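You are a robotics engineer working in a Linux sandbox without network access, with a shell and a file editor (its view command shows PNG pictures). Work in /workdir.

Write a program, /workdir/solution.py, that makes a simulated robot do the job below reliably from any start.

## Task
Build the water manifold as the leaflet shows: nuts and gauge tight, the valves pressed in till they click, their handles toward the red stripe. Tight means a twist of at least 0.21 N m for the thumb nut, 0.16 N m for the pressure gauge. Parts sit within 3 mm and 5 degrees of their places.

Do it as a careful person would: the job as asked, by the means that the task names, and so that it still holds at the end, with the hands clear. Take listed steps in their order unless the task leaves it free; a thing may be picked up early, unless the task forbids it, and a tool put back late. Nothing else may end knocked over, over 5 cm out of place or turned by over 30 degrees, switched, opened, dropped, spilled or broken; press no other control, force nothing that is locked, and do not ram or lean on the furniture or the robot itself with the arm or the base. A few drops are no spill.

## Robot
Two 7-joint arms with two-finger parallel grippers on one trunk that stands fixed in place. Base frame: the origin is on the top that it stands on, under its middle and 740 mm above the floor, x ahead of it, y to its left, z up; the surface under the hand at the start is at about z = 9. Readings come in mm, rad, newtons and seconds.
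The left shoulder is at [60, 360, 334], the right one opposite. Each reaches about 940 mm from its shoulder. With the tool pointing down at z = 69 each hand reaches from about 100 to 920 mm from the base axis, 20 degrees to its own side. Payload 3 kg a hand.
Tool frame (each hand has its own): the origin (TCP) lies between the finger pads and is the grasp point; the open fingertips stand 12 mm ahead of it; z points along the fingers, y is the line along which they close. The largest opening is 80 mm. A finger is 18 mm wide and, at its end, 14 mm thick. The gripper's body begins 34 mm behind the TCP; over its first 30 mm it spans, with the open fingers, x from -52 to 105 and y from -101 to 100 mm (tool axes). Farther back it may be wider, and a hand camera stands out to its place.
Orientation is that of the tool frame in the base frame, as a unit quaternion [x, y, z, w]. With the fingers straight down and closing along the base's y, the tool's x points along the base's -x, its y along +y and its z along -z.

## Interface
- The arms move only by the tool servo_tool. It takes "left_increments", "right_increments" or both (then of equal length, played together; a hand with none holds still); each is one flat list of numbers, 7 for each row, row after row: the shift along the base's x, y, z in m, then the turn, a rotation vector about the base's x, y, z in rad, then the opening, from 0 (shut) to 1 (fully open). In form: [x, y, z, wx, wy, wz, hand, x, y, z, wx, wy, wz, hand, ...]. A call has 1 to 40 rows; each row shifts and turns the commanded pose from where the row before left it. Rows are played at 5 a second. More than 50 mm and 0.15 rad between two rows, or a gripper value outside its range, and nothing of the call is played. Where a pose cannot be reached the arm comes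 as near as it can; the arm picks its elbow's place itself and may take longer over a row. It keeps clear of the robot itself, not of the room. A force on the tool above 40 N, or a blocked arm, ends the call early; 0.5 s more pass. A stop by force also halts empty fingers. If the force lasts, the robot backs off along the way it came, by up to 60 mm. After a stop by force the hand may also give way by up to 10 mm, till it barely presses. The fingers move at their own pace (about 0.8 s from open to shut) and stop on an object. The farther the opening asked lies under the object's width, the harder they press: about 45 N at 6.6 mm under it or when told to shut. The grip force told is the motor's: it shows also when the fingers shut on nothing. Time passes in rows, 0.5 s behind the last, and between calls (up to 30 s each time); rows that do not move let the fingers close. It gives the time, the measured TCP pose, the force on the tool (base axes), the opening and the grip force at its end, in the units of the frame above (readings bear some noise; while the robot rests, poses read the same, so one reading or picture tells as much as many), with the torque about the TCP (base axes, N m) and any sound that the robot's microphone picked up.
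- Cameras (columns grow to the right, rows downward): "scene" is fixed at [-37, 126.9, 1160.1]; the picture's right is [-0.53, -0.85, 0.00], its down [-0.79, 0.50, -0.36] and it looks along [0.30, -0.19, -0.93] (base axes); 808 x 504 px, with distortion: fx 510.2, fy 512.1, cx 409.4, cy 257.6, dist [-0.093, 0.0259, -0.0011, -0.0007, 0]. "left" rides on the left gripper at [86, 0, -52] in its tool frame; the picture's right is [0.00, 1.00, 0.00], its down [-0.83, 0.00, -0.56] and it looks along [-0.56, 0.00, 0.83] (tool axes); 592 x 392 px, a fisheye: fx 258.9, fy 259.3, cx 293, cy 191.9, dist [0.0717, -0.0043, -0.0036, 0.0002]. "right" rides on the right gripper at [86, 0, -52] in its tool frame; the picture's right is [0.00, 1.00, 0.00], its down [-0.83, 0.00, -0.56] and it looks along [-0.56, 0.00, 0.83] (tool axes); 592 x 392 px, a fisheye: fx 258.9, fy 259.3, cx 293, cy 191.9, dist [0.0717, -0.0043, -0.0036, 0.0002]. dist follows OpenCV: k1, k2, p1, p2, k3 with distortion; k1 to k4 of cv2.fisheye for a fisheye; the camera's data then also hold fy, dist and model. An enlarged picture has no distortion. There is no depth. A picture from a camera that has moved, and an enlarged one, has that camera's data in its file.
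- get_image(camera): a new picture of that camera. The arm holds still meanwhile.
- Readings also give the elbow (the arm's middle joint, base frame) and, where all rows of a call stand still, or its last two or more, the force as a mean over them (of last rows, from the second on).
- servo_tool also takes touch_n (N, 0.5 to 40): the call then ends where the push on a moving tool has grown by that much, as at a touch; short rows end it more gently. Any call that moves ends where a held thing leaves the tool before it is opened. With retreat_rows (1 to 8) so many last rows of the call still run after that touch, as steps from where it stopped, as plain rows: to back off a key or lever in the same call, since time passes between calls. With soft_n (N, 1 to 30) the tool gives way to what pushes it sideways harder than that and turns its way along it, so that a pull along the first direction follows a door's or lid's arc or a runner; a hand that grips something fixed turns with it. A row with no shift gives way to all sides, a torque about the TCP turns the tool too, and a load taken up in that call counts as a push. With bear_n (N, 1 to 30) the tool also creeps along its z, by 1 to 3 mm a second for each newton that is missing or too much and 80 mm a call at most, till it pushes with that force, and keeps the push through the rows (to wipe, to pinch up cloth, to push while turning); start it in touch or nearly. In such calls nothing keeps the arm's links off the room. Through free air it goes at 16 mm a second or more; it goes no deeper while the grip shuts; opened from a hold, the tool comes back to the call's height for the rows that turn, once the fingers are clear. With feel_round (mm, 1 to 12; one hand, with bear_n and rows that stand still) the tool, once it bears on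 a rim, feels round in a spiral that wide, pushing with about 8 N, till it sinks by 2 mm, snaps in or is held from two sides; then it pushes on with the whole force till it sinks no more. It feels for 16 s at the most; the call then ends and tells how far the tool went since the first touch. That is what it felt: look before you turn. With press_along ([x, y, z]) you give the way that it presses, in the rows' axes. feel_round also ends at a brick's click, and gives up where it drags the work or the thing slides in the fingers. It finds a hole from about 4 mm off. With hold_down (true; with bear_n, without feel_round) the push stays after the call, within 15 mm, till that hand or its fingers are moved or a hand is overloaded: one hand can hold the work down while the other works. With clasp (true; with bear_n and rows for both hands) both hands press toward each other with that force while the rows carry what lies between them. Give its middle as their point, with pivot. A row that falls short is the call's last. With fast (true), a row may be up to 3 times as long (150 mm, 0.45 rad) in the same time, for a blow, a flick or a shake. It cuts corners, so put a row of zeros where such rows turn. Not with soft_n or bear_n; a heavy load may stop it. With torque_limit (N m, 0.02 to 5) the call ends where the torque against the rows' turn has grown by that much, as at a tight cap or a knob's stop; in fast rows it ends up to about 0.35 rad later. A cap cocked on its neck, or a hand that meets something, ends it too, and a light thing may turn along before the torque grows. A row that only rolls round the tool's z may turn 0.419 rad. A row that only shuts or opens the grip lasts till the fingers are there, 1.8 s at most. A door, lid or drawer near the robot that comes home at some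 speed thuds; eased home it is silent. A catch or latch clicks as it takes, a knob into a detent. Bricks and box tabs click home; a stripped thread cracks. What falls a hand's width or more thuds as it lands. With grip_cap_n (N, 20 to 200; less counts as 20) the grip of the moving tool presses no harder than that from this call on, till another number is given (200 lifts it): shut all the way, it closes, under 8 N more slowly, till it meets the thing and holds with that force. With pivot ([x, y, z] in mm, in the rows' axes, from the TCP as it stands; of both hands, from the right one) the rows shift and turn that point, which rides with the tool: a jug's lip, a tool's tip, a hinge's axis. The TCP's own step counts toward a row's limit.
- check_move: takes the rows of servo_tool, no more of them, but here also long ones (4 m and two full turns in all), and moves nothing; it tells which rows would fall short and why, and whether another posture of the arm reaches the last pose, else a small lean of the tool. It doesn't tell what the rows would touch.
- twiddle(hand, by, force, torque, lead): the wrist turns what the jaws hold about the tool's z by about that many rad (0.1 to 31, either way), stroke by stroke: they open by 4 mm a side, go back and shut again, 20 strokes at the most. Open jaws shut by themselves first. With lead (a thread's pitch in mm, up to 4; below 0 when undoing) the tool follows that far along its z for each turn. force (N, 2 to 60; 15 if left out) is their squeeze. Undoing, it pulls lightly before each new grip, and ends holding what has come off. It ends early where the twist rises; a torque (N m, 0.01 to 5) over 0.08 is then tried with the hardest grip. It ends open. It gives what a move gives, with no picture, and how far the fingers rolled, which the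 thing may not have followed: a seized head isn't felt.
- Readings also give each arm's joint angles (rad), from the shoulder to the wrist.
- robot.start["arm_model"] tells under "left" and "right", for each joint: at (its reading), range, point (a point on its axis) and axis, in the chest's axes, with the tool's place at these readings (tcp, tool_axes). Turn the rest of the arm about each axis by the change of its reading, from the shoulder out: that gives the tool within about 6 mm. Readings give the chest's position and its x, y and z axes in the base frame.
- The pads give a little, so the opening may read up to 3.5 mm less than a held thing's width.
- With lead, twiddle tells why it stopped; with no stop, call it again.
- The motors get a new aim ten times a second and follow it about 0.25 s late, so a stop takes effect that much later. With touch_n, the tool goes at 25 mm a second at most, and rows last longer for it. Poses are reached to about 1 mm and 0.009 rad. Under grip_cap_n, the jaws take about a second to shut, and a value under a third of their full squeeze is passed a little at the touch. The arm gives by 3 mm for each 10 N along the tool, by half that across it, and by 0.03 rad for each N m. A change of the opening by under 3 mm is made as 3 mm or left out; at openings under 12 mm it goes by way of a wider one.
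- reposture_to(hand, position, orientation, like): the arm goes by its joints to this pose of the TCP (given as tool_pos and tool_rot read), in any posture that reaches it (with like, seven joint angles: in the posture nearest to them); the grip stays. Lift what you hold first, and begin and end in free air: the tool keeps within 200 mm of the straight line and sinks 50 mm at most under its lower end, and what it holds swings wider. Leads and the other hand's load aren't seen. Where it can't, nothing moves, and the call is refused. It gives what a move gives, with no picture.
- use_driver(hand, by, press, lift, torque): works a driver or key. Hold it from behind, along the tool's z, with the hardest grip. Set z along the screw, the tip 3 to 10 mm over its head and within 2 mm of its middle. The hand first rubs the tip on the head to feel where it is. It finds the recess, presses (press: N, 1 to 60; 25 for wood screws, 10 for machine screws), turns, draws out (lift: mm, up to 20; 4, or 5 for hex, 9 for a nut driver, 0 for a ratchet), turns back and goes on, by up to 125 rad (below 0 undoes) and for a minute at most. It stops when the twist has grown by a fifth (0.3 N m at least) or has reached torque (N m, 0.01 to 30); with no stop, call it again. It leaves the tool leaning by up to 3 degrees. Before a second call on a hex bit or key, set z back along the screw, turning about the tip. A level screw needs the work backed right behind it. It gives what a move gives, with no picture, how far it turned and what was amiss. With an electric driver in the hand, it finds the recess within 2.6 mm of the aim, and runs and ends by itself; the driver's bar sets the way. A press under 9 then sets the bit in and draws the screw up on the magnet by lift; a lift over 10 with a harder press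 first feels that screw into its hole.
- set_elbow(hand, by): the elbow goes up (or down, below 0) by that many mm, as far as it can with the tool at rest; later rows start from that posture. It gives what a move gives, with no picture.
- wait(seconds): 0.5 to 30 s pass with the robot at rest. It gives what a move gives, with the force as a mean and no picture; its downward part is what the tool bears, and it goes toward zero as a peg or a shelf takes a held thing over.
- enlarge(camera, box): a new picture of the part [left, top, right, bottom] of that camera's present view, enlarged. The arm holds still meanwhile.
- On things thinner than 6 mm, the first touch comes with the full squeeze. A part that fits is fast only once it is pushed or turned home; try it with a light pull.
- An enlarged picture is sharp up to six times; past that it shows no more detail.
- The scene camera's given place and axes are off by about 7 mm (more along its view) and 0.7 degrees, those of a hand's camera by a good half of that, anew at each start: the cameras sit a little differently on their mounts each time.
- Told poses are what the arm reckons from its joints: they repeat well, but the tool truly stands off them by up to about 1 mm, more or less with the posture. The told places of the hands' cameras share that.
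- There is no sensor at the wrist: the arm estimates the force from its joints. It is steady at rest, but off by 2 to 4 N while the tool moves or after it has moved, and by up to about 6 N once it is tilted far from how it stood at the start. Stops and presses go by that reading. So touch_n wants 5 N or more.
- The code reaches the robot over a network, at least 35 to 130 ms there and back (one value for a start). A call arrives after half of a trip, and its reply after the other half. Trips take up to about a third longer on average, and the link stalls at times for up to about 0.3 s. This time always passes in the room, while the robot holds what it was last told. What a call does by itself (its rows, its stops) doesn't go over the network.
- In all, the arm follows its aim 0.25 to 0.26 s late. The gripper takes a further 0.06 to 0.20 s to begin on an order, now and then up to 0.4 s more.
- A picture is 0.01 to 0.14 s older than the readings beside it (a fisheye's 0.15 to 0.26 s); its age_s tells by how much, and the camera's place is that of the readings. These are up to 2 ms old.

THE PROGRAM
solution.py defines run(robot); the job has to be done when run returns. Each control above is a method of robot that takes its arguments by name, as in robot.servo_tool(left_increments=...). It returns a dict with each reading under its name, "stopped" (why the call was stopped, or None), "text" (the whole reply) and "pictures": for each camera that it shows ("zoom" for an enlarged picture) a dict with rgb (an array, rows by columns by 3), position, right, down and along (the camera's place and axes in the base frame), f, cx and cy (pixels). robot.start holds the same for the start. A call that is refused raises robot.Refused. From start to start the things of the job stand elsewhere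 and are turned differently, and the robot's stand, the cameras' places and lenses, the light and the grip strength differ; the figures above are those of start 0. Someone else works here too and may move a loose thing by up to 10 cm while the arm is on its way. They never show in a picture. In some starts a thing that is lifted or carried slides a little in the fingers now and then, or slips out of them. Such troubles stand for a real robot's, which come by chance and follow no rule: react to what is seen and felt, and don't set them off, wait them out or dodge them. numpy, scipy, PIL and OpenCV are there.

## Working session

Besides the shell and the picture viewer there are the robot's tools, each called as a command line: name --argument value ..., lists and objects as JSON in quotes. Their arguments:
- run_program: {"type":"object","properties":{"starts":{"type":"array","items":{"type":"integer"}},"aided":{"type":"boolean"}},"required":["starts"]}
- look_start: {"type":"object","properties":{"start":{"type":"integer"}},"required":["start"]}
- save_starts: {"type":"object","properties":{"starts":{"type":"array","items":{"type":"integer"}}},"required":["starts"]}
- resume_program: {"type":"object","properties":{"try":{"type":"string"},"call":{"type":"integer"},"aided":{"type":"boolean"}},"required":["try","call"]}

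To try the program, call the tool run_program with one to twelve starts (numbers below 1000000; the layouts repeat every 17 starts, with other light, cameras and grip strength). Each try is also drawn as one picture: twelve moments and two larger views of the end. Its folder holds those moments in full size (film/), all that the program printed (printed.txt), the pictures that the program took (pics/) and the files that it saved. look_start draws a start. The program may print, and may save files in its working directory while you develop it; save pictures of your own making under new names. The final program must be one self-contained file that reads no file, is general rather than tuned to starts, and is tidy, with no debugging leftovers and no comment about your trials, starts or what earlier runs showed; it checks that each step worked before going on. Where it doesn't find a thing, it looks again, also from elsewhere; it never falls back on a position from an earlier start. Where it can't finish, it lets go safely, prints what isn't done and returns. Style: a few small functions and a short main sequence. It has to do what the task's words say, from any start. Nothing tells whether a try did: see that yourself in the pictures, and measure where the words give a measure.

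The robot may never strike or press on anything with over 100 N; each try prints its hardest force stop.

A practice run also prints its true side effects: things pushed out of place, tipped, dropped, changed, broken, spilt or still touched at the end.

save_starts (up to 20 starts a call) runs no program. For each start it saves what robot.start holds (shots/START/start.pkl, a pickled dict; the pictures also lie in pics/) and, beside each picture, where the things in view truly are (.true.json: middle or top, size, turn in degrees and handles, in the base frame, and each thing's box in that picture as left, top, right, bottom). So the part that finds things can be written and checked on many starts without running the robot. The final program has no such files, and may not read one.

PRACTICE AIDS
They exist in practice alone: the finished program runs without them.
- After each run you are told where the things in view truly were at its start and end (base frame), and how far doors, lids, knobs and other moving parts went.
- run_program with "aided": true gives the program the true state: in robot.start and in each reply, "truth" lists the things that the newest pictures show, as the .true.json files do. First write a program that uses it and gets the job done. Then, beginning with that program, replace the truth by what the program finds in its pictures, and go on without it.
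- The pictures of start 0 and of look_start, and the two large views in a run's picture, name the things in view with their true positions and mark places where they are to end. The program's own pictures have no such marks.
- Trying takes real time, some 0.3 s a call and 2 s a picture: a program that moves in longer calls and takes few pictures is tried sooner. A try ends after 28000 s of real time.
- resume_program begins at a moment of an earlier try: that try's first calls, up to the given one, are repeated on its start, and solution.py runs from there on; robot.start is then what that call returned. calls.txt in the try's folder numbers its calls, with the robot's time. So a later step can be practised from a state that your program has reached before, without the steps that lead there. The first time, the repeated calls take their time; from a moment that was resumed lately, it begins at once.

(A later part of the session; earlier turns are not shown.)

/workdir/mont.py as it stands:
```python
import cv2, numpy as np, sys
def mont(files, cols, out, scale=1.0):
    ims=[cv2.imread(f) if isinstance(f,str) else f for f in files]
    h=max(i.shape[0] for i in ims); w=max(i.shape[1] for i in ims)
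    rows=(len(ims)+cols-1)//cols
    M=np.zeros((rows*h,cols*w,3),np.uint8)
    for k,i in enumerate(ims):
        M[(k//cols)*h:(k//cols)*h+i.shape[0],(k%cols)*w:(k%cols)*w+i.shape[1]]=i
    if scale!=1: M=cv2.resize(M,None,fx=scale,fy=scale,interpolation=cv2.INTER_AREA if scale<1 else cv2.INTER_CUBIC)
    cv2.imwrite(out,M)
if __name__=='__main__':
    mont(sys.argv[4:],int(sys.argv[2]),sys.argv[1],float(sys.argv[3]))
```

```bash
cd /workdir && cat src/move.py src/find.py
```

```text
# ---------------------------------------------------------------- free moves

DOWN = spin(Y, np.pi)


class Cell:
    """The arms and what is known of the room."""

    def __init__(self, robot):
        readings = dict(robot.start)
        self.arms = [Arm(robot, readings, name) for name in ("left", "right")]
        self.fixtures = [(TABLE, np.eye(4)), (POLE, np.eye(4))]
        self.unseen = [([box(None, (100, 900), (-900, 1100), (0, 130)), box(None, (560, 900), (-900, 1100), (0, 255))],
                        np.eye(4)), (WALLS, shift(280, min(290, self.arms[1].T[1, 3] + 670)))]
        self.parts = []
        self.plate = None
        self.rng = np.random.default_rng(0)

    def other(self, arm):
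        return self.arms[arm is self.arms[0]]

    def things(self, without=None):
        """All that stands still."""
        held = [arm.load for arm in self.arms]
        return (self.fixtures + [arm.foot for arm in self.arms]
                + [(p.kind.shape, p.T) for p in self.parts if p.T is not None and p not in [without, *held]])

    def look(self, arm, points=None):
        """A picture from a hand that knows where the robot itself is in it."""
        view = arm.picture(points)
        view.arm, view.tool, other = arm, view.told @ inv(arm.camera), self.other(arm)
        view.robot = ([(hand_shape(round(arm.gap))[:3], view.tool), (hand_shape(round(other.gap)), other.T)]
                      + arm.body()[1:6] + arm.body()[9:] + other.body()[1:])
        return view

    def room(self, arm, q, shape=None, with_other=False, without=None):
        """How much room the hand, its load and the links have in each posture."""
        things = self.things(without) + self.unseen + (self.other(arm).body() if with_other else [])
        links, room = arm.chain.links(q)[:, :8], gaps(shape or arm.shape(), arm.chain.forward(q)[0], things)
        for solids, T in things:
            for solid in solids if solids is not arm.foot[0] or T is not arm.foot[1] else []:
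                room = np.minimum(room, solid.height(apply(inv(T), links)).max(2).min(1) - LINK_RADIUS)
        return room


def leg_is_free(cell, arm, a, b, ends):
    """Whether the straight way in joint space has room; ends are the postures that may have less, with theirs."""
    q = np.linspace(a, b, int(np.abs(b - a).max() / 0.04) + 3)
    places = arm.chain.forward(q)[0][:, :3, 3]
    need = np.min([np.minimum(25, room - 3 + 60 * np.abs(q - end).max(1)) for end, room in ends], 0)
    return (places[:, 2].min() > min(places[0, 2], places[-1, 2]) - 35
            and np.linalg.norm(places - np.linspace(places[0], places[-1], len(q)), axis=1).max() < 170
            and (cell.room(arm, q, with_other=True) > need).all())


def find_way(cell, arm, goal):
    """Postures that lead from the arm's own to the goal posture."""
    ends = np.array([arm.q, goal])
    tight = list(zip(ends, cell.room(arm, ends, with_other=True)))
    if tight[1][1] < 3:
        return None
    if leg_is_free(cell, arm, *ends, tight):
        return [goal]
    rng = np.random.default_rng(0)
    mixed = ends[0] + rng.uniform(-0.1, 1.1, (300, 1)).clip(0, 1) * (ends[1] - ends[0])
    mixed += rng.normal(size=(300, 7)) * rng.uniform(0.05, 0.5, (300, 1)) - [0, .15, 0, .1, 0, 0, 0]
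    mixed = mixed.clip(arm.chain.low + 0.1, arm.chain.high - 0.1)
    nodes = np.vstack([ends, mixed[cell.room(arm, mixed, with_other=True) > 32][:100]])
    lengths = np.linalg.norm((nodes[:, None] - nodes) * [2, 2, 2, 2, 1, 1, .5], axis=2) + 0.5
    lengths[0, 1], checked = np.inf, set()
    for _ in range(150):
        total, before = dijkstra(lengths, indices=0, return_predecessors=True)
        if np.isinf(total[1]):
            break
        way = [1]
        while way[0]:
            way.insert(0, before[way[0]])
        for leg in itertools.pairwise(way):
            if leg not in checked and not leg_is_free(cell, arm, *nodes[list(leg)], tight):
                lengths[leg] = np.inf
                break
            checked.add(leg)
        else:
            return list(nodes[way[1:]])
    return None


def park(cell, arm, clear_of):
    """Fold an arm up, away from the given points."""
    q = np.array([[a, lean, 0, 2.4, 0, 0.75 - lean, roll] for a in np.radians(np.arange(-45, 46, 15))
                  for lean in (-0.5, -0.9) for roll in (-1.5, 0)])
    q = q[cell.room(arm, q, with_other=True) > 20]
    tools = arm.chain.forward(q)[0]
    own = np.hstack([arm.chain.links(q), tools[:, None, :3, 3]])
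    distance = np.linalg.norm(own[:, :, None] - clear_of, axis=3).min((1, 2))
    cost = np.abs(q - arm.q).sum(1) * 15 - np.minimum(distance, 400)
    for k in np.argsort(cost)[:4]:
        if way := find_way(cell, arm, q[k]):
            for posture in way:
                arm.swing(arm.chain.forward(posture[None])[0][0], posture)
            return


def travel(cell, arm, goal, q, beside_other=False):
    """Bring the tool to a pose through free air; the other arm makes way unless they are to meet."""
    other = cell.other(arm)
    swept = np.linspace(arm.q, q, 6)[1:]
    wanted = np.vstack([*arm.chain.links(swept), arm.chain.forward(swept)[0][:, :3, 3], apply(goal, [0, 0, 80])])
    taken = np.vstack([other.chain.links(other.q[None])[0], other.T[:3, 3]])
    if not beside_other and np.linalg.norm(wanted[:, None] - taken, axis=2).min() < 270:
        park(cell, other, wanted)
    way = find_way(cell, arm, q)
    if way is None:
        raise Trouble(f"the {arm.name} arm has no free way")
    for posture in way[:-1]:
        arm.swing(arm.chain.forward(posture[None])[0][0], posture)
    arm.swing(goal, q)


def viewpoints(cell, arm, target, distance, leans):
    """Tool poses and postures that look at a point, the direction of each look, and its cost."""
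    sight = apply(arm.camera, [0, -0.12 * distance, distance])
    tools = np.array([pose(target) @ spin(Z, yaw) @ spin(Y, 0.48 - lean) @ DOWN @ pose(-sight)
                      for lean in leans for yaw in np.radians(np.arange(0, 360, 30))])
    q, strain = arm.chain.solve(tools)
    eyes = (tools @ arm.camera)[:, :3, 3]
    cost = strain + 0.3 * np.abs(q - arm.q).max(1) + np.where(cell.room(arm, q) < 25, np.inf, 0)
    return tools, q, unit(eyes - target), cost


def go_look(cell, arms, target, distance, leans=(0.0, 0.3), extra=lambda tools, ways: 0):
    """Bring the best placed of the arms to where its camera looks at a point."""
    options = []
    for arm in arms:
        tools, q, ways, cost = viewpoints(cell, arm, np.array(target, float), distance, leans)
        options += zip(cost + extra(tools, ways), itertools.repeat(arm), tools, q)
    for cost, arm, tool, q in sorted(options, key=lambda option: option[0])[:4]:
        if cost < 30:
            with contextlib.suppress(Trouble):
                travel(cell, arm, tool, q)
                arm.rest()
                return arm
    raise Trouble("no camera can be brought there")


# ---------------------------------------------------------------- finding things


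def mask_known(views, things):
    """Let the pictures speak only of what the things do not explain."""
    for view in views:
        view.maps = colour_maps(view) * ~covered(view, things + view.robot)


def rest_poses(kind, places):
    """The ways a part can lie with its middle over each of the places."""
    poses = []
    for up in kind.ups:
        tilt = pose(turn=Rotation.align_vectors([Z], [up])[0].as_matrix())
        centre, lowest = apply(tilt, kind.centre), apply(tilt, kind.corners)[:, 2].min()
        poses += [spin(Z, k * np.pi / 12) @ shift(-centre[0], -centre[1], -lowest) @ tilt for k in range(24)]
    return (np.array([pose(place) for place in places])[:, None] @ poses).reshape(-1, 4, 4)


def best_pose(looks, views, poses, slack):
    """The best match from the given beginnings: pose, evidence, and its share of what could be seen."""
    poses = looks.climb(views, poses[np.argsort(-looks.match(views, poses)[0])[:10]], slack)
    evidence, seen = looks.match(views, poses)
    k = evidence.argmax()
    return poses[k], evidence[k], evidence[k] / max(seen[k], 0.5)


def grid(middle, reach, step):
    xs, ys = (np.arange(-r, r + 1, step) for r in reach)
    return np.stack(np.broadcast_arrays(xs[:, None], ys, 0), -1) + np.multiply(middle, (1, 1, 0))


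def find_fixture(looks, views, middle, reach):
    """The pose of something large that stands about square to the robot."""
    poses = np.array([pose(place, Z * angle) for place in grid(middle, reach, 20).reshape(-1, 3)
                      for angle in np.radians(np.arange(-30, 31, 10))])
    T, _, share = best_pose(looks, views, poses, LEVEL)
    return T if share > 0.2 else None


def likely_places(colour, views, middle, reach):
    """Places about which the pictures show most of a colour."""
    points = grid(middle, reach, 4)
    votes = np.zeros(points.shape[:2])
    for height in (14, 32, 60):
        total, weight = np.zeros((2, *points.shape[:2]))
        for view in views:
            pixels = view.project(points + Z * height)
            value = view.sample(view.maps[..., COLOURS.index(colour)].copy(), pixels) * view.inside(pixels)
            nearness = (300 / np.linalg.norm(points - view.T[:3, 3], axis=2)) ** 4
            total, weight = total + value * nearness, weight + (value != 0) * nearness
        shown = ndimage.gaussian_filter(np.maximum(total / (weight + 0.03), 0), 2)
        votes = np.maximum(votes, shown - 0.7 * ndimage.gaussian_filter(shown, 8) - height / 1000)
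    peaks = (votes == ndimage.maximum_filter(votes, 7)) & (votes > 0.08)
    return points[peaks][np.argsort(-votes[peaks])]


def search(kind, views, others, middle, reach):
    """The pose of the best matching part of a kind within reach of middle, or None."""
    places = likely_places(kind.colour, views, middle, reach)[:24]
    if not len(places):
        return None
    floors = [(solids[:1], T) for solids, T in others if solids is TABLE or solids is BLOCK or solids is PLATE]
    places[:, 2] = 300 - first_hit(floors, places + 300 * Z, np.tile(-Z, (len(places), 1)))[0]
    (T, evidence, share), slack = best_pose(kind, views, rest_poses(kind, places), LEVEL), LEVEL
    if share < 0.8:
        turns = [pose(turn=R) @ pose(-kind.centre) for R in Rotation.random(500, random_state=2).as_matrix()]
        middles = np.array([pose(apply(T, kind.centre) * [1, 1, 0] + Z * height) for height in (22, 40, 70)])
        tumbled = best_pose(kind, views, (middles[:, None] @ turns).reshape(-1, 4, 4), FREE)
        if tumbled[1] > 1.15 * evidence and -4 < gaps(kind.shape, tumbled[0], others) < 3:
            (T, evidence, share), slack = tumbled, FREE
    near = sorted(views, key=lambda view: -kind.match([view], T[None])[0][0])[:3]
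    T, quality = kind.fit(near, T, others, slack, (5, 3, 2))
    note("search", kind.name, apply(T, kind.centre), T[2, :3], "ev %.2f share %.2f q %.2f" % (evidence, share, quality), slack is FREE, err(None, kind, T))
    return T if share > 0.3 else None


def find_plate(cell):
    looks = Looks(PLATE, 14)
    for arm, place in zip([*cell.arms, cell.arms[0]], [(340, 40, 0), (340, -200, 0), (340, 300, 0)]):
        view = cell.look(go_look(cell, [arm], place, 420, (0.1,)))
        mask_known([view], cell.fixtures)
        if (T := find_fixture(looks, [view], (330, 30, 0), (140, 440))) is not None:
            cell.plate = Part(Looks(PLATE, 6), looks.fit([view], T, [], LEVEL, (10, 6, 4))[0])
            cell.fixtures += [(PLATE, cell.plate.T), (WALLS, cell.plate.T)]
            cell.unseen.pop()
            return
    raise Trouble("the mounting plate is not to be seen")


def calibrate(cell, arm):
    """Learn from pictures of the plate how the hand's camera sits on its mount, and where the plate is."""
    plate, views = cell.plate, []
    for y, distance, lean in ((0, 330, 0.0), (-70, 240, 0.45), (70, 250, 0.5), (-30, 260, 0.25)):
        def unlike_before(tools, ways):
            return 8 * (1 - ways[:, 2]) + sum(2 * np.maximum(0, tools[:, :3, 0] @ view.tool[:3, 0])
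                                              + 2 * ways @ unit(view.T[:3, 3] - plate.T[:3, 3]) for view in views)

        with contextlib.suppress(Trouble):
            go_look(cell, [arm], apply(plate.T, (0, y, 30)), distance, (lean, lean + 0.3, lean + 0.55), unlike_before)
            views.append(cell.look(arm, apply(plate.T, list(itertools.product((-92, 92), (-150, 150), (18, 60))))))
    if len(views) < 2:
        raise Trouble(f"the {arm.name} camera cannot be brought to the plate")

    def state(x):
        return pose(x[:3] / 3, x[3:6] / 1500), plate.kind.moved(plate.T, LEVEL @ x[6:])

    def misfits(x):
        mount, T = state(x)
        return np.concatenate([misfit(view, found, T, view.told @ mount) for view, found in zip(views, edges)])

    x = np.zeros(12)
    for reach in (12, 7, 4, 2, 1.2):
        edges = [find_edges(view, PLATE, state(x)[1], view.robot, reach, 3) for view in views]
        x = robust_fit(misfits, x, np.concatenate([found[3] for found in edges]), reach)
        for view in views:
            view.T = view.told @ state(x)[0]
    note("calib", arm.name, len(views), x[:3] / 3, np.degrees(x[3:6] / 1500), state(x)[1][:3, 3], np.median(np.abs(misfits(x))))
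    arm.mount, plate.T[:] = state(x)


def overview(cell, offset=(0, 0)):
    """Pictures of the whole bench."""
    views = []
    for x, y in ((-110, -450), (170, -450), (170, -150), (-110, -150), (-110, 150), (170, 150), (170, 450), (-110, 450)):
        with contextlib.suppress(Trouble):
            place = apply(cell.plate.T, (x + offset[0], y + offset[1], 0))
            views.append(cell.look(go_look(cell, cell.arms, place, 380, (0.0, 0.3, 0.55), lambda _, ways: 18 * (1 - ways[:, 2]))))
    return views


def find_parts(cell, views, middle, reach):
    """Seek the parts whose place is not known."""
    mask_known(views, cell.things())
    for part in cell.parts:
        if part.T is None:
            part.T = search(part.kind, views, cell.things(), middle, reach)
            for view in views if part.T is not None else []:
                view.maps *= ~covered(view, [(part.kind.shape, part.T)])


def survey(cell):
    """Find the plate, what stands about it, and the parts."""
    find_plate(cell)
    for arm in cell.arms:
        calibrate(cell, arm)
    views = overview(cell)
    mask_known(views, cell.things())
    for shape, step, place, reach in ((BLOCK, 14, (60, -340, 0), (80, 80)), (LEAFLET, 24, (260, 0, 0), (100, 160))):
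        looks = Looks(shape, step)
        if (T := find_fixture(looks, views, apply(cell.plate.T, place), reach)) is None:
            raise Trouble("the parts' block or the leaflet is not to be seen")
        cell.fixtures.append((shape, looks.fit(views, T, cell.things(), LEVEL, (10, 5, 3))[0]))
        note("fixture", (inv(cell.plate.T) @ cell.fixtures[-1][1])[:3, 3], np.degrees(rotvec(cell.fixtures[-1][1])))
    cell.unseen.clear()
    cell.parts = [Part(kinds()[name]) for name, count in COUNTS.items() for _ in range(count)]
    find_parts(cell, views, apply(cell.plate.T, (40, 0, 0)), (340, 720))


COUNTS = {"red bar": 1, "blue bar": 1, "red valve": 3, "blue valve": 3, "gauge": 1, "strap": 2, "nut": 2}
```

```bash
cd /workdir && cat src/plan.py src/work.py
```

```text
# ---------------------------------------------------------------- the parts and how they can be held

SPARE, BACK = 12, 60


def pinches(point, closing, width, cost, depths=(0, 4, 8)):
    """Grasps across a thing from all sides: the tool's pose in the thing's frame, the width and the cost."""
    first = -Z if abs(closing[2]) < 0.5 else X
    for y, angle, depth in itertools.product((closing, -closing), np.radians(np.arange(0, 360, 15)), depths):
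        z = apply(spin(y, angle), first)
        yield pose(point - depth * z, np.array([np.cross(y, z), y, z]).T), width, cost + depth ** 2 / 50


def round_pinches(height, width, cost, depths=(0, 4, 8), step=30):
    for angle in np.radians(np.arange(0, 180, step)):
        yield from pinches(Z * height, apply(spin(Z, angle), X), width, cost, depths)


class Kind(Looks):
    """A kind of part: how it looks, lies, is held and goes in."""

    def __init__(self, name, shape, step, ups, turns, grasps, lowest):
        super().__init__(shape, step)
        self.name, self.ups, self.lowest = name, ups, lowest
        self.turns = np.array([spin(Z, 2 * np.pi * k / turns) for k in range(turns)])
        self.grasps, self.widths, self.costs = (np.array(column) for column in zip(*grasps))
        fits = self.room_for(lambda width: hand_shape(width + 2, BACK), np.eye(4), [(shape, np.eye(4))]) > 0
        self.grasps, self.widths, self.costs = self.grasps[fits], self.widths[fits], self.costs[fits]

    def bulk(self, T):
        return [Solid(None, apply(T, solid.points)) for solid in self.shape if solid.colour != "bore"]

    def room_for(self, hand, T, things):
        """The room that a hand, given for each width, has at each grasp of a part at T."""
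        room = np.zeros(len(self.grasps))
        for width in set(self.widths):
            room[self.widths == width] = gaps(hand(int(width)), T @ self.grasps[self.widths == width], things, 12)
        return room

    def beside(self, hold, width):
        """The added cost of each grasp while the other hand has this hold."""
        room = self.room_for(open_hand, np.eye(4), [(open_hand(width), hold)])
        return np.where(room > 3, (12 - room) / 4, np.inf)

    @functools.cache
    def beside_grasp(self, k):
        return self.beside(self.grasps[k], int(self.widths[k]))

    def puts_in(self, hold):
        """Whether a hold is one from above that leaves the part's underside free."""
        return hold[2, 2] < -0.985 and hold[2, 3] >= self.lowest


def open_hand(width):
    return hand_shape(min(80, width + SPARE), BACK)


def bar_kind(colour):
    grasps = [*pinches((0, 8, 20), X, 29, 0, (0, 6)), *pinches((0, 8, 15), Z, 30, 1, (2,))]
    return Kind(f"{colour} bar", bar_shape(colour), 8, [Z, X, -X], 1, grasps, 17)


def valve_kind(colour):
    grasps = [*round_pinches(4.5, 15, 0.5, step=15), *round_pinches(62, 22, 1.5, step=15), *pinches(Z * 33.4, Z, 67, 2),
              *pinches(Z * 44, Y, 23, 0), *pinches((6, 0, 44), X, 35, 1), *pinches((6, 0, 30), X, 35, 1)]
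    return Kind(f"{colour} valve", valve_shape(colour), 3.5, [Y, -Y, X, Z, -Z], 1, grasps, 38)


@functools.cache
def kinds():
    strap = [grasp for x in (0, -42, 42) for grasp in pinches((x, 0, 13), Y, 24, abs(x) / 40, (2, 5))]
    strap += [grasp for x in (0, -42, 42) for grasp in pinches((x, 0, 13), Z, 8, 1, (2,))]
    gauge = [*round_pinches(31, 50, 0, (0, 4)), *round_pinches(8, 19, 1, (0, 4))]
    return {kind.name: kind for kind in [
        bar_kind("red"), bar_kind("blue"), valve_kind("red"), valve_kind("blue"),
        Kind("gauge", GAUGE, 4, [Z, -Z], 12, gauge, 28), Kind("strap", STRAP, 4.5, [Z, -Z, Y], 2, strap, 11),
        Kind("nut", NUT, 3, [Z, -Z], 12, [*round_pinches(13, 31, 0, (2.5, 8)), *round_pinches(-2, 17, 2, (0,))], 13)]}


class Part:
    def __init__(self, kind, T=None):
        self.kind, self.T, self.placed, self.tries = kind, T, False, 0

    @property
    def middle(self):
        return apply(self.T, self.kind.centre)


# ---------------------------------------------------------------- choosing grasps

HOVER, HANDOVER = 45, 4


def reach_costs(cell, arm, tools, aside, without=None):
    """Postures for tool poses and for the same poses shifted aside, and the cost of reaching both."""
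    if not len(tools):
        return np.zeros((0, 7)), np.zeros(0)
    q, cost = arm.chain.solve(tools)
    q_aside, reached = arm.chain.follow(aside, q, 16)
    room = np.minimum(*(cell.room(arm, each, hand_shape(40)[-1:], without=without) for each in (q, q_aside)))
    return q_aside, np.where(reached & (room > 5), (cost + arm.chain.strain(q_aside)) / 2, np.inf)


def placings(cell, arm, kind, goals, holds, widths):
    """For each hold the cost of putting the part at its best goal, which goal that is, and the posture above it."""
    tools = goals[None] @ holds[:, None]
    room = np.array([gaps(hand_shape(int(width) + 6, BACK), row, cell.things(), 10) if kind.puts_in(hold)
                     else np.zeros(len(goals)) for row, hold, width in zip(tools, holds, widths)])
    cost, q = np.full(room.shape, np.inf), np.zeros((*room.shape, 7))
    q[room > 1], cost[room > 1] = reach_costs(cell, arm, tools[room > 1], shift(z=HOVER) @ tools[room > 1])
    best = cost.argmin(1)
    return cost.min(1) + 20 * (1 + holds[:, 2, 2]), best, q[np.arange(len(holds)), best]


def prospects(cell, kind, goals):
    """For each arm what each grasp will cost till the part is at a goal, with one handover at most."""
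    direct = {arm: placings(cell, arm, kind, goals, kind.grasps, kind.widths)[0] + kind.costs for arm in cell.arms}
    return {arm: np.min([direct[arm]] + [kind.costs + HANDOVER + kind.beside_grasp(k) + cost
                                         for k, cost in enumerate(direct[cell.other(arm)]) if cost < np.inf], 0)
            for arm in cell.arms}


def pickings(cell, part, goals):
    """The ways to pick a part up that lead to a goal, best first: cost, arm, grasp and the posture before it."""
    kind, options = part.kind, []
    room, later = kind.room_for(open_hand, part.T, cell.things(part)), prospects(cell, kind, goals)
    ks = np.flatnonzero(room > 1.5)
    for arm in cell.arms:
        tools = part.T @ kind.grasps[ks]
        postures, costs = reach_costs(cell, arm, tools, tools @ shift(z=-BACK), part)
        costs += np.maximum(0, 3 - room[ks]) + 3 * (1 + tools[:, 2, 2]) + cell.rng.random(len(ks)) * 2 * (part.tries - 1)
        for i in np.argsort(costs + np.minimum(later[arm][ks], 12))[:min(30, np.isfinite(costs).sum())]:
            twice = kind.costs[ks[i]] + HANDOVER + np.min(kind.beside_grasp(int(ks[i])) + later[cell.other(arm)])
            options.append((costs[i] + min(later[arm][ks[i]], twice), arm, ks[i], postures[i]))
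    return sorted([option for option in options if option[0] < 60], key=lambda option: option[0])


def meeting(cell, giver, grasp):
    """Where the giver should hold its part for the other hand to take a grasp: cost, the part's pose, both postures."""
    taker, rng = cell.other(giver), cell.rng
    poses = np.tile(np.eye(4), (3000, 1, 1))
    poses[:, :3, :3] = Rotation.random(3000, random_state=0).as_matrix()
    poses[:, :3, 3] = rng.uniform((280, -170, 130), (470, 170, 270), (3000, 3))
    ease = sum(((poses @ hold)[:, :3, 2] * unit(poses[:, :3, 3] - arm.chain.point[0] - 200 * Z)).sum(1)
               for arm, hold in ((giver, giver.hold), (taker, grasp)))
    poses = poses[np.argsort(-ease)[:120]]
    q_giver, cost = giver.chain.solve(poses @ giver.hold)
    q_taker, more = reach_costs(cell, taker, poses @ grasp, poses @ grasp @ shift(z=-BACK))
    room = np.minimum(cell.room(giver, q_giver), gaps(hand_shape(80, BACK), poses @ grasp, cell.things()))
    links = np.linalg.norm(giver.chain.links(q_giver)[:, :, None] - taker.chain.links(q_taker)[:, None], axis=3).min((1, 2))
    cost = np.where((room > 25) & (links > 2 * LINK_RADIUS + 30), cost + more + poses[:, 2, 3] / 100, np.inf)
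    k = cost.argmin()
    return cost[k], poses[k], q_giver[k], q_taker[k]


# ---------------------------------------------------------------- taking parts

HELD = [.04, .02, .04, .01, .03, .02]


def look_about(cell, place, distance, *views):
    """Pictures of a place from two sides, with those that there are already."""
    def from_aside(_, ways):
        return 6 * (1 - ways[:, 2]) + sum(25 * np.maximum(0, ways @ unit(view.T[:3, 3] - place) - 0.8) for view in views)

    while len(views) < 2:
        views += (cell.look(go_look(cell, cell.arms, place, distance, (0.1, 0.4, 0.65), from_aside)),)
    return views


def seek_missing(cell, place):
    """Seek the parts whose place is not known: about a place, then on the whole bench."""
    if any(part.T is None for part in cell.parts):
        find_parts(cell, look_about(cell, place * [1, 1, 0], 330), place, (220, 220))
    if any(part.T is None for part in cell.parts):
        find_parts(cell, overview(cell, cell.rng.uniform(-70, 70, 2)), apply(cell.plate.T, (40, 0, 0)), (400, 740))


def inspect(cell, part):
    """Look at a part from two sides and learn how it, and what lies about it, stands now."""
    middle = part.middle
    views = look_about(cell, middle, 210 + part.kind.radius / 2)
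    for other in cell.parts:
        if other.T is not None and not other.placed and np.linalg.norm(other.middle - middle) < 150 + other.kind.radius:
            mask_known(views, cell.things(other))
            evidence, seen = other.kind.match(views, other.T[None])
            T, quality = other.kind.fit(views, other.T, cell.things(other), LEVEL, (5, 3, 2))
            note("check", other.kind.name, evidence, seen, "q %.2f" % quality, err(cell, other.kind, T))
            if other is part:
                other.T = T if evidence > 0.4 * seen and quality > 0.6 else None
            elif evidence < 0.2 * seen - 0.05:
                other.T = None
    find_parts(cell, views, middle, (140, 140))
    if part.T is None or np.linalg.norm(part.middle - middle) > 40:
        seek_missing(cell, middle)
        raise Trouble(f"the {part.kind.name} has been moved")


def close_up(cell, arm, kind, T):
    arm.rest()
    return cell.look(arm, apply(T, kind.corners))


def grasp(arm, part, k):
    """From before a grasp: go in, close the fingers and see that they hold the part."""
    before, goal, width = arm.T, part.T @ part.kind.grasps[k], part.kind.widths[k]
    if not arm.slide(goal @ shift(z=-BACK / 3), touch_n=8)["stopped"]:
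        arm.slide(goal, touch_n=8)
    if apart(arm.T, goal)[0] < 3.5:
        arm.grip(0)
        if -4.5 < arm.gap - width < 4:
            arm.load, arm.hold, arm.width = part, inv(part.T) @ arm.T, arm.gap
            return
        arm.grip(width + SPARE)
    arm.slide(before, touch_n=15)
    raise Trouble(f"the {part.kind.name} was not where the fingers went")


def measure_hold(cell, arm):
    """See how the part lies between the fingers."""
    arm.rest()
    if arm.gap < arm.width - 4:
        raise Trouble(f"the {arm.load.kind.name} has slipped out")
    kind, thought, view = arm.load.kind, arm.T @ inv(arm.hold), cell.look(arm)
    T, quality = kind.fit([view], thought, cell.things(), slack_along(arm.T, HELD), (5, 3, 2, 1.2))
    note("hold", kind.name, (inv(arm.T) @ T - inv(arm.hold))[:3, 3], np.degrees(rotvec(inv(arm.T) @ T @ arm.hold)), "q %.2f" % quality, err(cell, kind, T))
    arm.hold = inv(T) @ arm.T
    return view


def pick_up(cell, kind, goals):
    """Take up a loose part of a kind in a way that leads to one of the goals."""
    loose = [part for part in cell.parts if part.kind is kind and not part.placed and part.T is not None]
    if not loose:
        seek_missing(cell, goals[0, :3, 3])
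        raise Trouble(f"no {kind.name} was to be seen")
    part = min(loose, key=lambda part: (np.linalg.norm(part.middle - goals[0, :3, 3]) > 70, part.tries))
    part.tries += 1
    inspect(cell, part)
    for cost, arm, k, q in pickings(cell, part, goals)[:6]:
        note("pick", kind.name, arm.name, "%.1f" % cost, kind.widths[k], kind.grasps[k][:3, 3], kind.grasps[k][:3, 2], (part.T @ kind.grasps[k])[:3, 2])
        with contextlib.suppress(Trouble):
            arm.grip(kind.widths[k] + SPARE)
            travel(cell, arm, part.T @ kind.grasps[k] @ shift(z=-BACK), q)
            break
    else:
        raise Trouble(f"the {kind.name} cannot be reached")
    T, quality = kind.fit([close_up(cell, arm, kind, part.T)], part.T, cell.things(part), LEVEL)
    note("last look", (T - part.T)[:3, 3], np.degrees(rotvec(T @ inv(part.T))), "q %.2f" % quality, err(cell, kind, T))
    if quality < 0.35:
        raise Trouble(f"the {kind.name} has been moved")
    part.T = T
    grasp(arm, part, k)
    if arm.slide(shift(z=15) @ arm.T, touch_n=15)["stopped"] and arm.gap > arm.width - 4:
        let_go(arm)
        raise Trouble(f"the {kind.name} is stuck")
    arm.slide(shift(z=15) @ arm.T @ shift(z=-BACK / 2), 8)
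    measure_hold(cell, arm)


def hand_over(cell, giver, goals):
    """Pass the part to the other hand, which takes it by a grasp that leads to a goal."""
    part, taker, options = giver.load, cell.other(giver), []
    kind = part.kind
    costs = prospects(cell, kind, goals)[taker] + kind.beside(giver.hold, round(giver.gap) + 1)
    for k in np.argsort(costs)[:3]:
        if np.isfinite(costs[k]):
            cost, *where = meeting(cell, giver, kind.grasps[k])
            options.append((cost + costs[k], k, *where))
    cost, k, T, q_giver, q_taker = min(options, key=lambda option: option[0], default=[np.inf] * 5)
    if cost > 60:
        raise Trouble(f"the {kind.name} cannot be passed to the other hand")
    note("meet", np.array([o[0] for o in options]), kind.widths[k], kind.grasps[k][:3, 3], kind.grasps[k][:3, 2], T[:3, 3], (T @ giver.hold)[:3, 2], (T @ kind.grasps[k])[:3, 2])
    taker.grip(kind.widths[k] + SPARE)
    travel(cell, giver, T @ giver.hold, q_giver)
    travel(cell, taker, T @ kind.grasps[k] @ shift(z=-BACK), q_taker, beside_other=True)
    measure_hold(cell, giver)
    T = giver.T @ inv(giver.hold)
    part.T, quality = kind.fit([close_up(cell, taker, kind, T)], T, [], FREE * 0.03)
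    note("taker sees", (inv(T) @ part.T)[:3, 3], np.degrees(rotvec(inv(T) @ part.T)), "q %.2f" % quality, err(cell, kind, part.T))
    grasp(taker, part, k)
    let_go(giver)
    measure_hold(cell, taker)


def fetch(cell, kind, goals):
    """Get a part of a kind into a hand that can put it at one of the goals; that arm."""
    if not any(arm.load for arm in cell.arms):
        pick_up(cell, kind, goals)
    for _ in range(4):
        arm = max(cell.arms, key=lambda arm: bool(arm.load))
        if placings(cell, arm, kind, goals, arm.hold[None], [arm.gap])[0][0] < 30:
            return arm
        hand_over(cell, arm, goals)
    raise Trouble(f"the {kind.name} cannot be brought to its place")


def let_go(arm, spare=SPARE):
    """Open the fingers and draw back."""
    arm.load.T, arm.load = arm.T @ inv(arm.hold), None
    arm.grip(arm.width + spare)
    arm.slide(arm.T @ shift(z=-BACK), 10)


def set_down(cell, arm):
    """Lay what the hand holds on a free spot of the bench."""
    kind, spots = arm.load.kind, grid(cell.plate.T[:3, 3], (180, 540), 60).reshape(-1, 3)
    poses = shift(z=2) @ rest_poses(kind, spots)[::3]
    poses = poses[gaps(kind.shape, poses, cell.things()[1:]) > 35]
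    poses = poses[gaps(open_hand(round(arm.gap)), poses @ arm.hold, cell.things(), 12) > 2]
    tools = poses[cell.rng.permutation(len(poses))[:150]] @ arm.hold
    q, cost = reach_costs(cell, arm, tools, shift(z=HOVER) @ tools)
    if not np.isfinite(cost).any():
        raise Trouble(f"there is no spot for the {kind.name}")
    k = np.argmin(cost + np.linalg.norm(tools[:, :2, 3] - (400, 0), axis=1) / 100)
    travel(cell, arm, shift(z=HOVER) @ tools[k], q[k])
    arm.slide(shift(z=-12) @ tools[k], 3, touch_n=6)
    let_go(arm)


def recover(cell, keep):
    """After trouble: seek a part that has left the fingers, and keep or lay down one that has not."""
    for arm in cell.arms:
        if arm.load:
            arm.grip(0)
            if arm.gap < arm.width - 4:
                arm.load.T, arm.load = None, None
                arm.grip(80)
                seek_missing(cell, arm.T[:3, 3])
            elif not keep:
                set_down(cell, arm)
```

```bash
cd /workdir && cat src/main.py devlog.py dev.py lg.sh
```

```text
# ---------------------------------------------------------------- putting parts in

PITCH = 1.5


@dataclasses.dataclass
class Step:
    """One part to put in: its seat on its base, how high over it the part enters and rests, and what makes it fast."""
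    name: str
    base: str
    seat: np.ndarray
    enters: float
    rests: float = 0
    fasten: object = None


def aim(cell, arm, base, seat):
    """See the held part and its place in the same picture; the tool's pose with the part seated."""
    view = measure_hold(cell, arm)
    others = [thing for thing in cell.things() if thing[1] is not base.T] + [(arm.load.kind.shape, arm.T @ inv(arm.hold))]
    place, fits = base.kind.fit([view], base.T, others, np.diag([.1, .1, .02, .002, .002, .005]), (3, 2, 1.2))
    note("aim", (place @ seat - base.T @ seat)[:3, 3], "q %.2f" % fits)
    return place @ seat @ arm.hold


def put_in(cell, arm, base, step):
    """Bring the held part over its place and lower it till it rests there; the tool's pose with the part seated."""
    kind = arm.load.kind
    _, (k,), (q,) = placings(cell, arm, kind, base.T @ step.seat @ kind.turns, arm.hold[None], [arm.gap])
    seat = step.seat @ kind.turns[k]
    travel(cell, arm, shift(z=HOVER) @ base.T @ seat @ arm.hold, q)
    for height in (step.enters + 10, step.enters + 3):
        seated = aim(cell, arm, base, seat)
        arm.slide(shift(z=height) @ seated, 4, touch_n=8)
    arm.slide(shift(z=step.rests - 3) @ seated, 2, touch_n=6)
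    note("left", (arm.T - seated)[:3, 3])
    if (arm.T - seated)[2, 3] > step.rests + 2.5:
        arm.play((0, 0, 0), (0, 0, 0), 3, bear_n=8, feel_round=3, press_along=[0, 0, -1])
        note("left after feeling", (arm.T - seated)[:3, 3])
    if (arm.T - seated)[2, 3] > step.rests + 2.5 or arm.gap < arm.width - 4:
        arm.slide(shift(z=HOVER - (arm.T - seated)[2, 3]) @ arm.T, touch_n=15)
        raise Trouble(f"the {kind.name} does not go in")
    return seated


def screw(torque, arm, seated):
    """Turn the part down its thread till it is tight."""
    for _ in range(4):
        reply = arm.call("twiddle", hand=arm.name, by=float(np.clip(4.5 * (arm.T - seated)[2, 3], 8, 28)), lead=0.9 * PITCH, torque=torque)
        note("left", (arm.T - seated)[:3, 3])
        if "twist" in (reply["stopped"] or ""):
            return True
    return False


def press(arm, seated):
    """Push the part home till it clicks."""
    for force in (30, 37):
        reply = arm.slide(shift(z=-15) @ seated, 1, touch_n=force)
        note("left", (arm.T - seated)[:3, 3])
        if "snap" in reply["text"] or "click" in reply["text"]:
            return True
    return False


def sits(cell, arm, part, goal):
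    """Whether pictures from two sides show the part at its goal."""
    arm.rest()
    views = look_about(cell, apply(goal, part.kind.centre), 180 + part.kind.radius / 2, cell.look(arm))
    part.T, quality = part.kind.fit(views, goal, cell.things(part), np.diag([.3, .3, .3, .05, .05, .3]), (5, 3, 2, 1.2))
    distance, angle = apart(part.T, goal)
    note("sits", part.kind.name, (part.T - goal)[:3, 3], np.degrees(rotvec(part.T @ inv(goal))), "q %.2f" % quality, err(cell, part.kind, part.T))
    return quality > 0.35 and distance < 2.8 and angle < 0.08


def install(cell, step):
    """Fetch a part, put it in, make it fast and see that it sits."""
    kind = kinds()[step.name]
    base = next((part for part in cell.parts if part.kind.name == step.base), cell.plate)
    goals = base.T @ step.seat @ kind.turns
    arm = fetch(cell, kind, goals)
    part, seated = arm.load, put_in(cell, arm, base, step)
    fast = step.fasten and step.fasten(arm, seated)
    let_go(arm, 8 + max(0, arm.gap - arm.width - 8))
    goal = min(goals, key=lambda goal: apart(goal, part.T)[1])
    part.placed = sits(cell, arm, part, goal) and (fast or not step.fasten) or bool(fast)
    if not part.placed:
        raise Trouble(f"the {kind.name} does not sit in its place")


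STEPS = [Step("blue bar", "plate", shift(45, 0, 26.2), 18), Step("red bar", "plate", shift(-45, 0, 26.2), 18),
         *(Step("strap", "plate", shift(0, y, 47.2), 24) for y in STUDS),
         *(Step("nut", "plate", shift(0, y, 64), 16, 8, functools.partial(screw, 0.33)) for y in STUDS),
         Step("gauge", "blue bar", shift(0, GAUGE_PORT, 37.8), 8, 4.5, functools.partial(screw, 0.27)),
         *(Step(f"{colour} valve", f"{colour} bar", pose((0, y, 30.8), Z * np.pi), 15, 7, press)
           for colour in ("blue", "red") for y in PORTS)]


def persist(cell, action, *arguments):
    """Try an action till it works, eight times at most."""
    for attempt in range(8):
        try:
            return action(cell, *arguments)
        except Trouble as trouble:
            print(f"Trouble: {trouble}")
            note("TROUBLE", trouble)
            with contextlib.suppress(Trouble):
                recover(cell, keep=attempt % 2 == 0)
    raise Trouble("given up")


def run(robot):
    cell, todo = Cell(robot), list(STEPS)
    cell.start = robot.start
    with contextlib.suppress(Trouble):
        survey(cell)
        while todo:
            save(cell, "s%d" % (13 - len(todo)))
            persist(cell, install, todo[0])
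            todo.pop(0)
    for arm in cell.arms:
        with contextlib.suppress(Trouble):
            park(cell, arm, arm.T[None, :3, 3])
    print("Not done: " + ", ".join(step.name for step in todo) if todo else "The manifold is built.")
    final(cell)


# ==== dev
import pickle,time,os
np.set_printoptions(precision=2,suppress=True,linewidth=200)
_LOG=open('log.txt','w'); _N=[0]; _T0=time.time(); _VIEWS=[]; _TR=[]
def note(*a):
    print('  #',*a,file=_LOG,flush=True)
_call=Arm.call
def _logged(self,control,**k):
    try: r=_call(self,control,**k)
    except Trouble as e:
        print('REFUSED',self.name,e,file=_LOG,flush=True); raise
    _N[0]+=1
    if control not in('wait',):
        extra={a:b for a,b in k.items() if 'increments' not in a and a not in('position','orientation','like','hand','camera')}
        inc=k.get(self.name+'_increments')
        known=('time_s','left_','right_','chest','left ','right ','stops so far','truth')
        txt=' | '.join(l[:230] for l in r['text'].split('\n') if l and not l.startswith(known)) if control not in('get_image','enlarge') else len(_VIEWS)
        print(_N[0],'%.0fs/%.0f'%(self.readings['time_s'],time.time()-_T0),self.name[0].upper(),control[:6],extra or '',('d=%s'%(np.array(inc[:3])*len(inc)/7*1000)) if inc else '',self.T[:3,3],'F',self.read('contact_force'),'gap',self.gap,txt,file=_LOG,flush=True)
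    return r
Arm.call=_logged
_look=Cell.look
def _look2(self,arm,points=None):
    v=_look(self,arm,points); pic=list(arm.readings['pictures'].values())[0]
    _VIEWS.append(1)
    tr=arm.readings.get('truth'); _TR[:]=[tr]+_TR[:8]
    pickle.dump(dict(truth=tr,pic=pic,h=arm.name,mount=arm.mount,tool=v.tool,gap=arm.gap,q=[a.q for a in self.arms],gaps=[a.gap for a in self.arms],hold=arm.hold if arm.load else None,load=arm.load and arm.load.kind.name,
       plate=self.plate and self.plate.T,parts=[(p.kind.name,p.T,p.placed) for p in self.parts]),open('v%03d.pkl'%(len(_VIEWS)-1),'wb'))
    return v
Cell.look=_look2
def save(cell,name):
    ix=lambda p:None if p is None else cell.parts.index(p)
    S=dict(n=_N[0],plate=cell.plate.T,fix=[T for _,T in cell.fixtures[4:]],parts=[(p.kind.name,p.T,p.placed) for p in cell.parts],arms=[(a.mount,a.opening,ix(a.load),a.hold,a.camera) for a in cell.arms],start={k:v for k,v in cell.start.items()} if name=='s0' else None)
    pickle.dump(S,open(name+'.pkl','wb')); print('SAVED',name,'call',_N[0],file=_LOG,flush=True)
def restore(robot,path):
    S=pickle.load(open(path,'rb')); S['start']=pickle.load(open(os.path.dirname(path)+'/s0.pkl','rb'))['start']; now=robot.start; _N[0]=S['n']
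    class R:
        start=S['start']
        def __getattr__(s,k): return getattr(robot,k)
    cell=Cell(R()); cell.start=S['start']; cell.arms[0].readings.update(now)
    cell.plate=Part(Looks(PLATE,6),S['plate']); cell.unseen.clear()
    cell.fixtures+=[(PLATE,cell.plate.T),(WALLS,cell.plate.T),(BLOCK,S['fix'][0]),(LEAFLET,S['fix'][1])]
    for n,T,pl in S['parts']:
        cell.parts.append(Part(kinds()[n],T)); cell.parts[-1].placed=pl
    for a,(m,o,l,h,c) in zip(cell.arms,S['arms']): a.mount,a.opening,a.load,a.hold=m,o,None if l is None else cell.parts[l],h
    return cell
def truth(cell,word):
    for t in cell.arms[0].readings.get('truth') or []:
        if word in str(t.get('name')): note('TRUTH',{k:v for k,v in t.items() if k not in ('box','boxes')})

_NAMES={'red bar':'hot water manifold','blue bar':'cold water manifold','red valve':'hot outlet valve','blue valve':'cold outlet valve','nut':'thumb nut','gauge':'pressure gauge','strap':'clamp strap'}
def err(cell,kind,T):
    c=apply(T,kind.centre); best=None
    for tr in _TR:
        ts=[t for t in tr or [] if t['name']==_NAMES[kind.name]]
        if ts:
            t=min(ts,key=lambda t:np.linalg.norm(c-t['centre']))
            if best is None or np.linalg.norm(c-t['centre'])<np.linalg.norm(c-best['centre'])-30: best=t
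    if best is None: return ''
    return 'ERR %s tilt %.0f/%s'%(np.round(c-best['centre'],1),np.degrees(np.arccos(np.clip(T[2,2],-1,1))),best.get('tilt'))
def final(cell):
        r=cell.arms[0].call('get_image',camera='scene'); tr=r.get('truth') or []
        for t in tr: note('END',t['name'],apply(inv(cell.plate.T),t['centre']).round(1),t['yaw'],t.get('tilt'))
import pickle,sys,glob,json,os
for f in ['geom','shapes','view','see','kin','arm','move','find','plan','work','main']:
    if os.path.exists(f'/workdir/src/{f}.py'): exec(compile(open(f'/workdir/src/{f}.py').read(),f,'exec'))
from mont import mont
np.set_printoptions(precision=2,suppress=True,linewidth=160)
def ortho(view,T,xs,ys,res,grid=10):
    """rectified on plane z=0 of T; picture: x up, y left"""
    gx=np.arange(xs[1],xs[0],-res); gy=np.arange(ys[1],ys[0],-res)
    P=np.stack(np.broadcast_arrays(gx[:,None],gy[None,:],0.),-1)
    im=view.sample(view.rgb,view.project(apply(T,P)))[...,::-1].copy()
    if grid:
        o=im.copy()
        for x in np.arange(np.ceil(xs[0]/grid)*grid,xs[1],grid):
            r=int(round((xs[1]-x)/res)); cv2.line(o,(0,r),(im.shape[1],r),(0,255,0),1); cv2.putText(im,'%d'%x,(0,r),0,.35,(0,0,0))
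        for y in np.arange(np.ceil(ys[0]/grid)*grid,ys[1],grid):
            c=int(round((ys[1]-y)/res)); cv2.line(o,(c,0),(c,im.shape[0]),(0,255,0),1); cv2.putText(im,'%d'%y,(c-8,10),0,.3,(0,0,0))
        im=cv2.addWeighted(im,.8,o,.2,0)
    return im
def draw(view,things,others=(),step=1.5,scale=1,im=None):
    if im is None: im=cv2.resize(view.rgb[...,::-1].copy(),None,fx=scale,fy=scale,interpolation=cv2.INTER_CUBIC)
    for k,(shape,T) in enumerate(things):
        p,o,c=visible_outline(view,shape,T,[t for j,t in enumerate(things) if j!=k]+list(others),step)
        if len(p):
            for u in (view.project(apply(T,p))+.5)*scale-.5: cv2.circle(im,(int(u[0]*16),int(u[1]*16)),12,(0,255,0),-1,cv2.LINE_AA,4)
    return im
def loadpic(f):
    p=json.load(open(f[:-4]+'.json')); p['rgb']=cv2.imread(f)[...,::-1].copy(); return p
def note(*a): print("  #",*a)
def err(*a): return ""
def lastrun(s): return sorted(glob.glob(f'/workdir/runs/*_start{s}'))[-1]
_CELLS={}
class FakeRobot:
    class Refused(Exception):pass
    def __init__(s,st): s.start=st
def lv(run,k):
    """view k of a run, with .robot, .d (logged state), .things"""
    d=pickle.load(open(f'{run}/v{k:03d}.pkl','rb')); s=int(run.split('start')[-1])%17
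    if s not in _CELLS: _CELLS[s]=Cell(FakeRobot(pickle.load(open(f'/workdir/shots/{s}/start.pkl','rb'))))
    cell=_CELLS[s]; v=View(d['pic'],d['mount']); v.tool=d['tool']; v.d=d
    v.robot=[(hand_shape(round(d['gap']))[:3],d['tool'])]
    for a,q,g in zip(cell.arms,d['q'],d['gaps']):
        v.robot+=[(BALL,pose(p)) for p in a.chain.links(q[None])[0][:(7 if a.name==d['h'] else 9)]]
        if a.name!=d['h']: v.robot.append((hand_shape(round(g)),a.chain.forward(q[None])[0][0]))
    v.fixed=[(TABLE,np.eye(4)),(POLE,np.eye(4))]+[a.foot for a in cell.arms]+([(PLATE,d['plate']),(WALLS,d['plate'])] if d['plate'] is not None else [])
    v.parts=[(kinds()[n].shape,T) for n,T,p in d['parts'] if T is not None]
    return v
def wire(v,things,im=None,col=(0,255,0),step=2):
    if im is None: im=v.rgb[...,::-1].copy()
    for solids,T in things:
        for s in solids:
            p,_=s.outline(apply(inv(T),v.T[:3,3]),step)
            for u in v.project(apply(T,p)):
                if abs(u).max()<2000: cv2.circle(im,(int(u[0]+.5),int(u[1]+.5)),0,col,-1)
    return im
def edgepic(v,shape,T,others=(),reach=1.5,step=2,im=None):
    if im is None: im=v.rgb[...,::-1].copy()
    e=find_edges(v,shape,T,list(others)+v.robot,reach,step)
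    for p,w,m in zip(v.project(apply(T,e[0])),e[3],misfit(v,e,T)):
        cv2.circle(im,(int(p[0]*16),int(p[1]*16)),10,(0,255,0) if w>.5 and abs(m)<reach/2 else (255,0,255),-1,cv2.LINE_AA,4)
    return im
def cell_at(run,k,sname='s0'):
    """Cell as at view k of a run"""
    S=pickle.load(open(f'{run}/s0.pkl','rb')); d=pickle.load(open(f'{run}/v{k:03d}.pkl','rb'))
    cell=Cell(FakeRobot(S['start'])); cell.plate=Part(Looks(PLATE,6),d['plate']); cell.unseen.clear()
    cell.fixtures+=[(PLATE,cell.plate.T),(WALLS,cell.plate.T),(BLOCK,S['fix'][0]),(LEAFLET,S['fix'][1])]
    for n,T,pl in d['parts']:
        cell.parts.append(Part(kinds()[n],T)); cell.parts[-1].placed=pl; cell.parts[-1].tries=1
    for a,q,g,m in zip(cell.arms,d['q'],d['gaps'],S['arms']):
        setq(a,q,g); a.mount=m[0]
        if a.name==d['h'] and d['load']:
            c=[p for p in cell.parts if p.kind.name==d['load'] and not p.placed]
            a.load=c[0] if len(c)==1 else cell.parts[d['li']] if 'li' in d else c[0]; a.hold=d['hold']; a.width=g
    return cell
def setq(a,q,g=None):
    T=a.chain.forward(np.array(q)[None])[0][0]
    a.readings.update({a.name+'_joint angles':list(q),a.name+'_tool_pos':list(T[:3,3]),a.name+'_tool_rot':list(Rotation.from_matrix(T[:3,:3]).as_quat())})
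    if g is not None: a.readings[a.name+'_finger_gap']=g
def nviews(run): return len(glob.glob(run+'/v*.pkl'))
def goals_of(cell,step):
    base=next((p for p in cell.parts if p.kind.name==step.base),cell.plate)
    return base.T@step.seat@kinds()[step.name].turns
def tname(cell,solids):
    for n in ('TABLE','POLE','PLATE','WALLS','BLOCK','LEAFLET','FOOT','BALL'):
        if solids is globals()[n]: return n
    return next((k.name for k in kinds().values() if k.shape is solids),'other')
def why(cell,shape,T,things,lim=4):
    out=[]
    for solids,U in things:
        for i,a in enumerate(shape):
            for j,b in enumerate(solids):
                g=gaps([a],T,[([b],U)])[0]
                if g<lim: out.append(f'h{i}-{tname(cell,solids)}{j}:{g:.1f}')
    return ' '.join(out)
def views_before(run,word):
    """index of the last view before each log line containing word"""
    k=None; out=[]
    for l in open(run+'/log.txt'):
        if ' get_im ' in l or ' enlarg ' in l: k=int(l.split()[-1])
        if word in l and k not in out: out.append(k)
    return out
#!/bin/bash
# lg.sh start [all]
d=$(ls -d /workdir/runs/${R:-*}_start$1 | tail -1); echo $d
if [ "$2" = all ]; then cat $d/log.txt; else grep -v " repost  .*gap [0-9.]* $\| get_im \| enlarg \|servo_ .*gap [0-9.]* $" $d/log.txt; fi | sed 's/the force on the tool changed by.*/TOUCH/; s/  */ /g' | cut -c1-${W:-220}
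```

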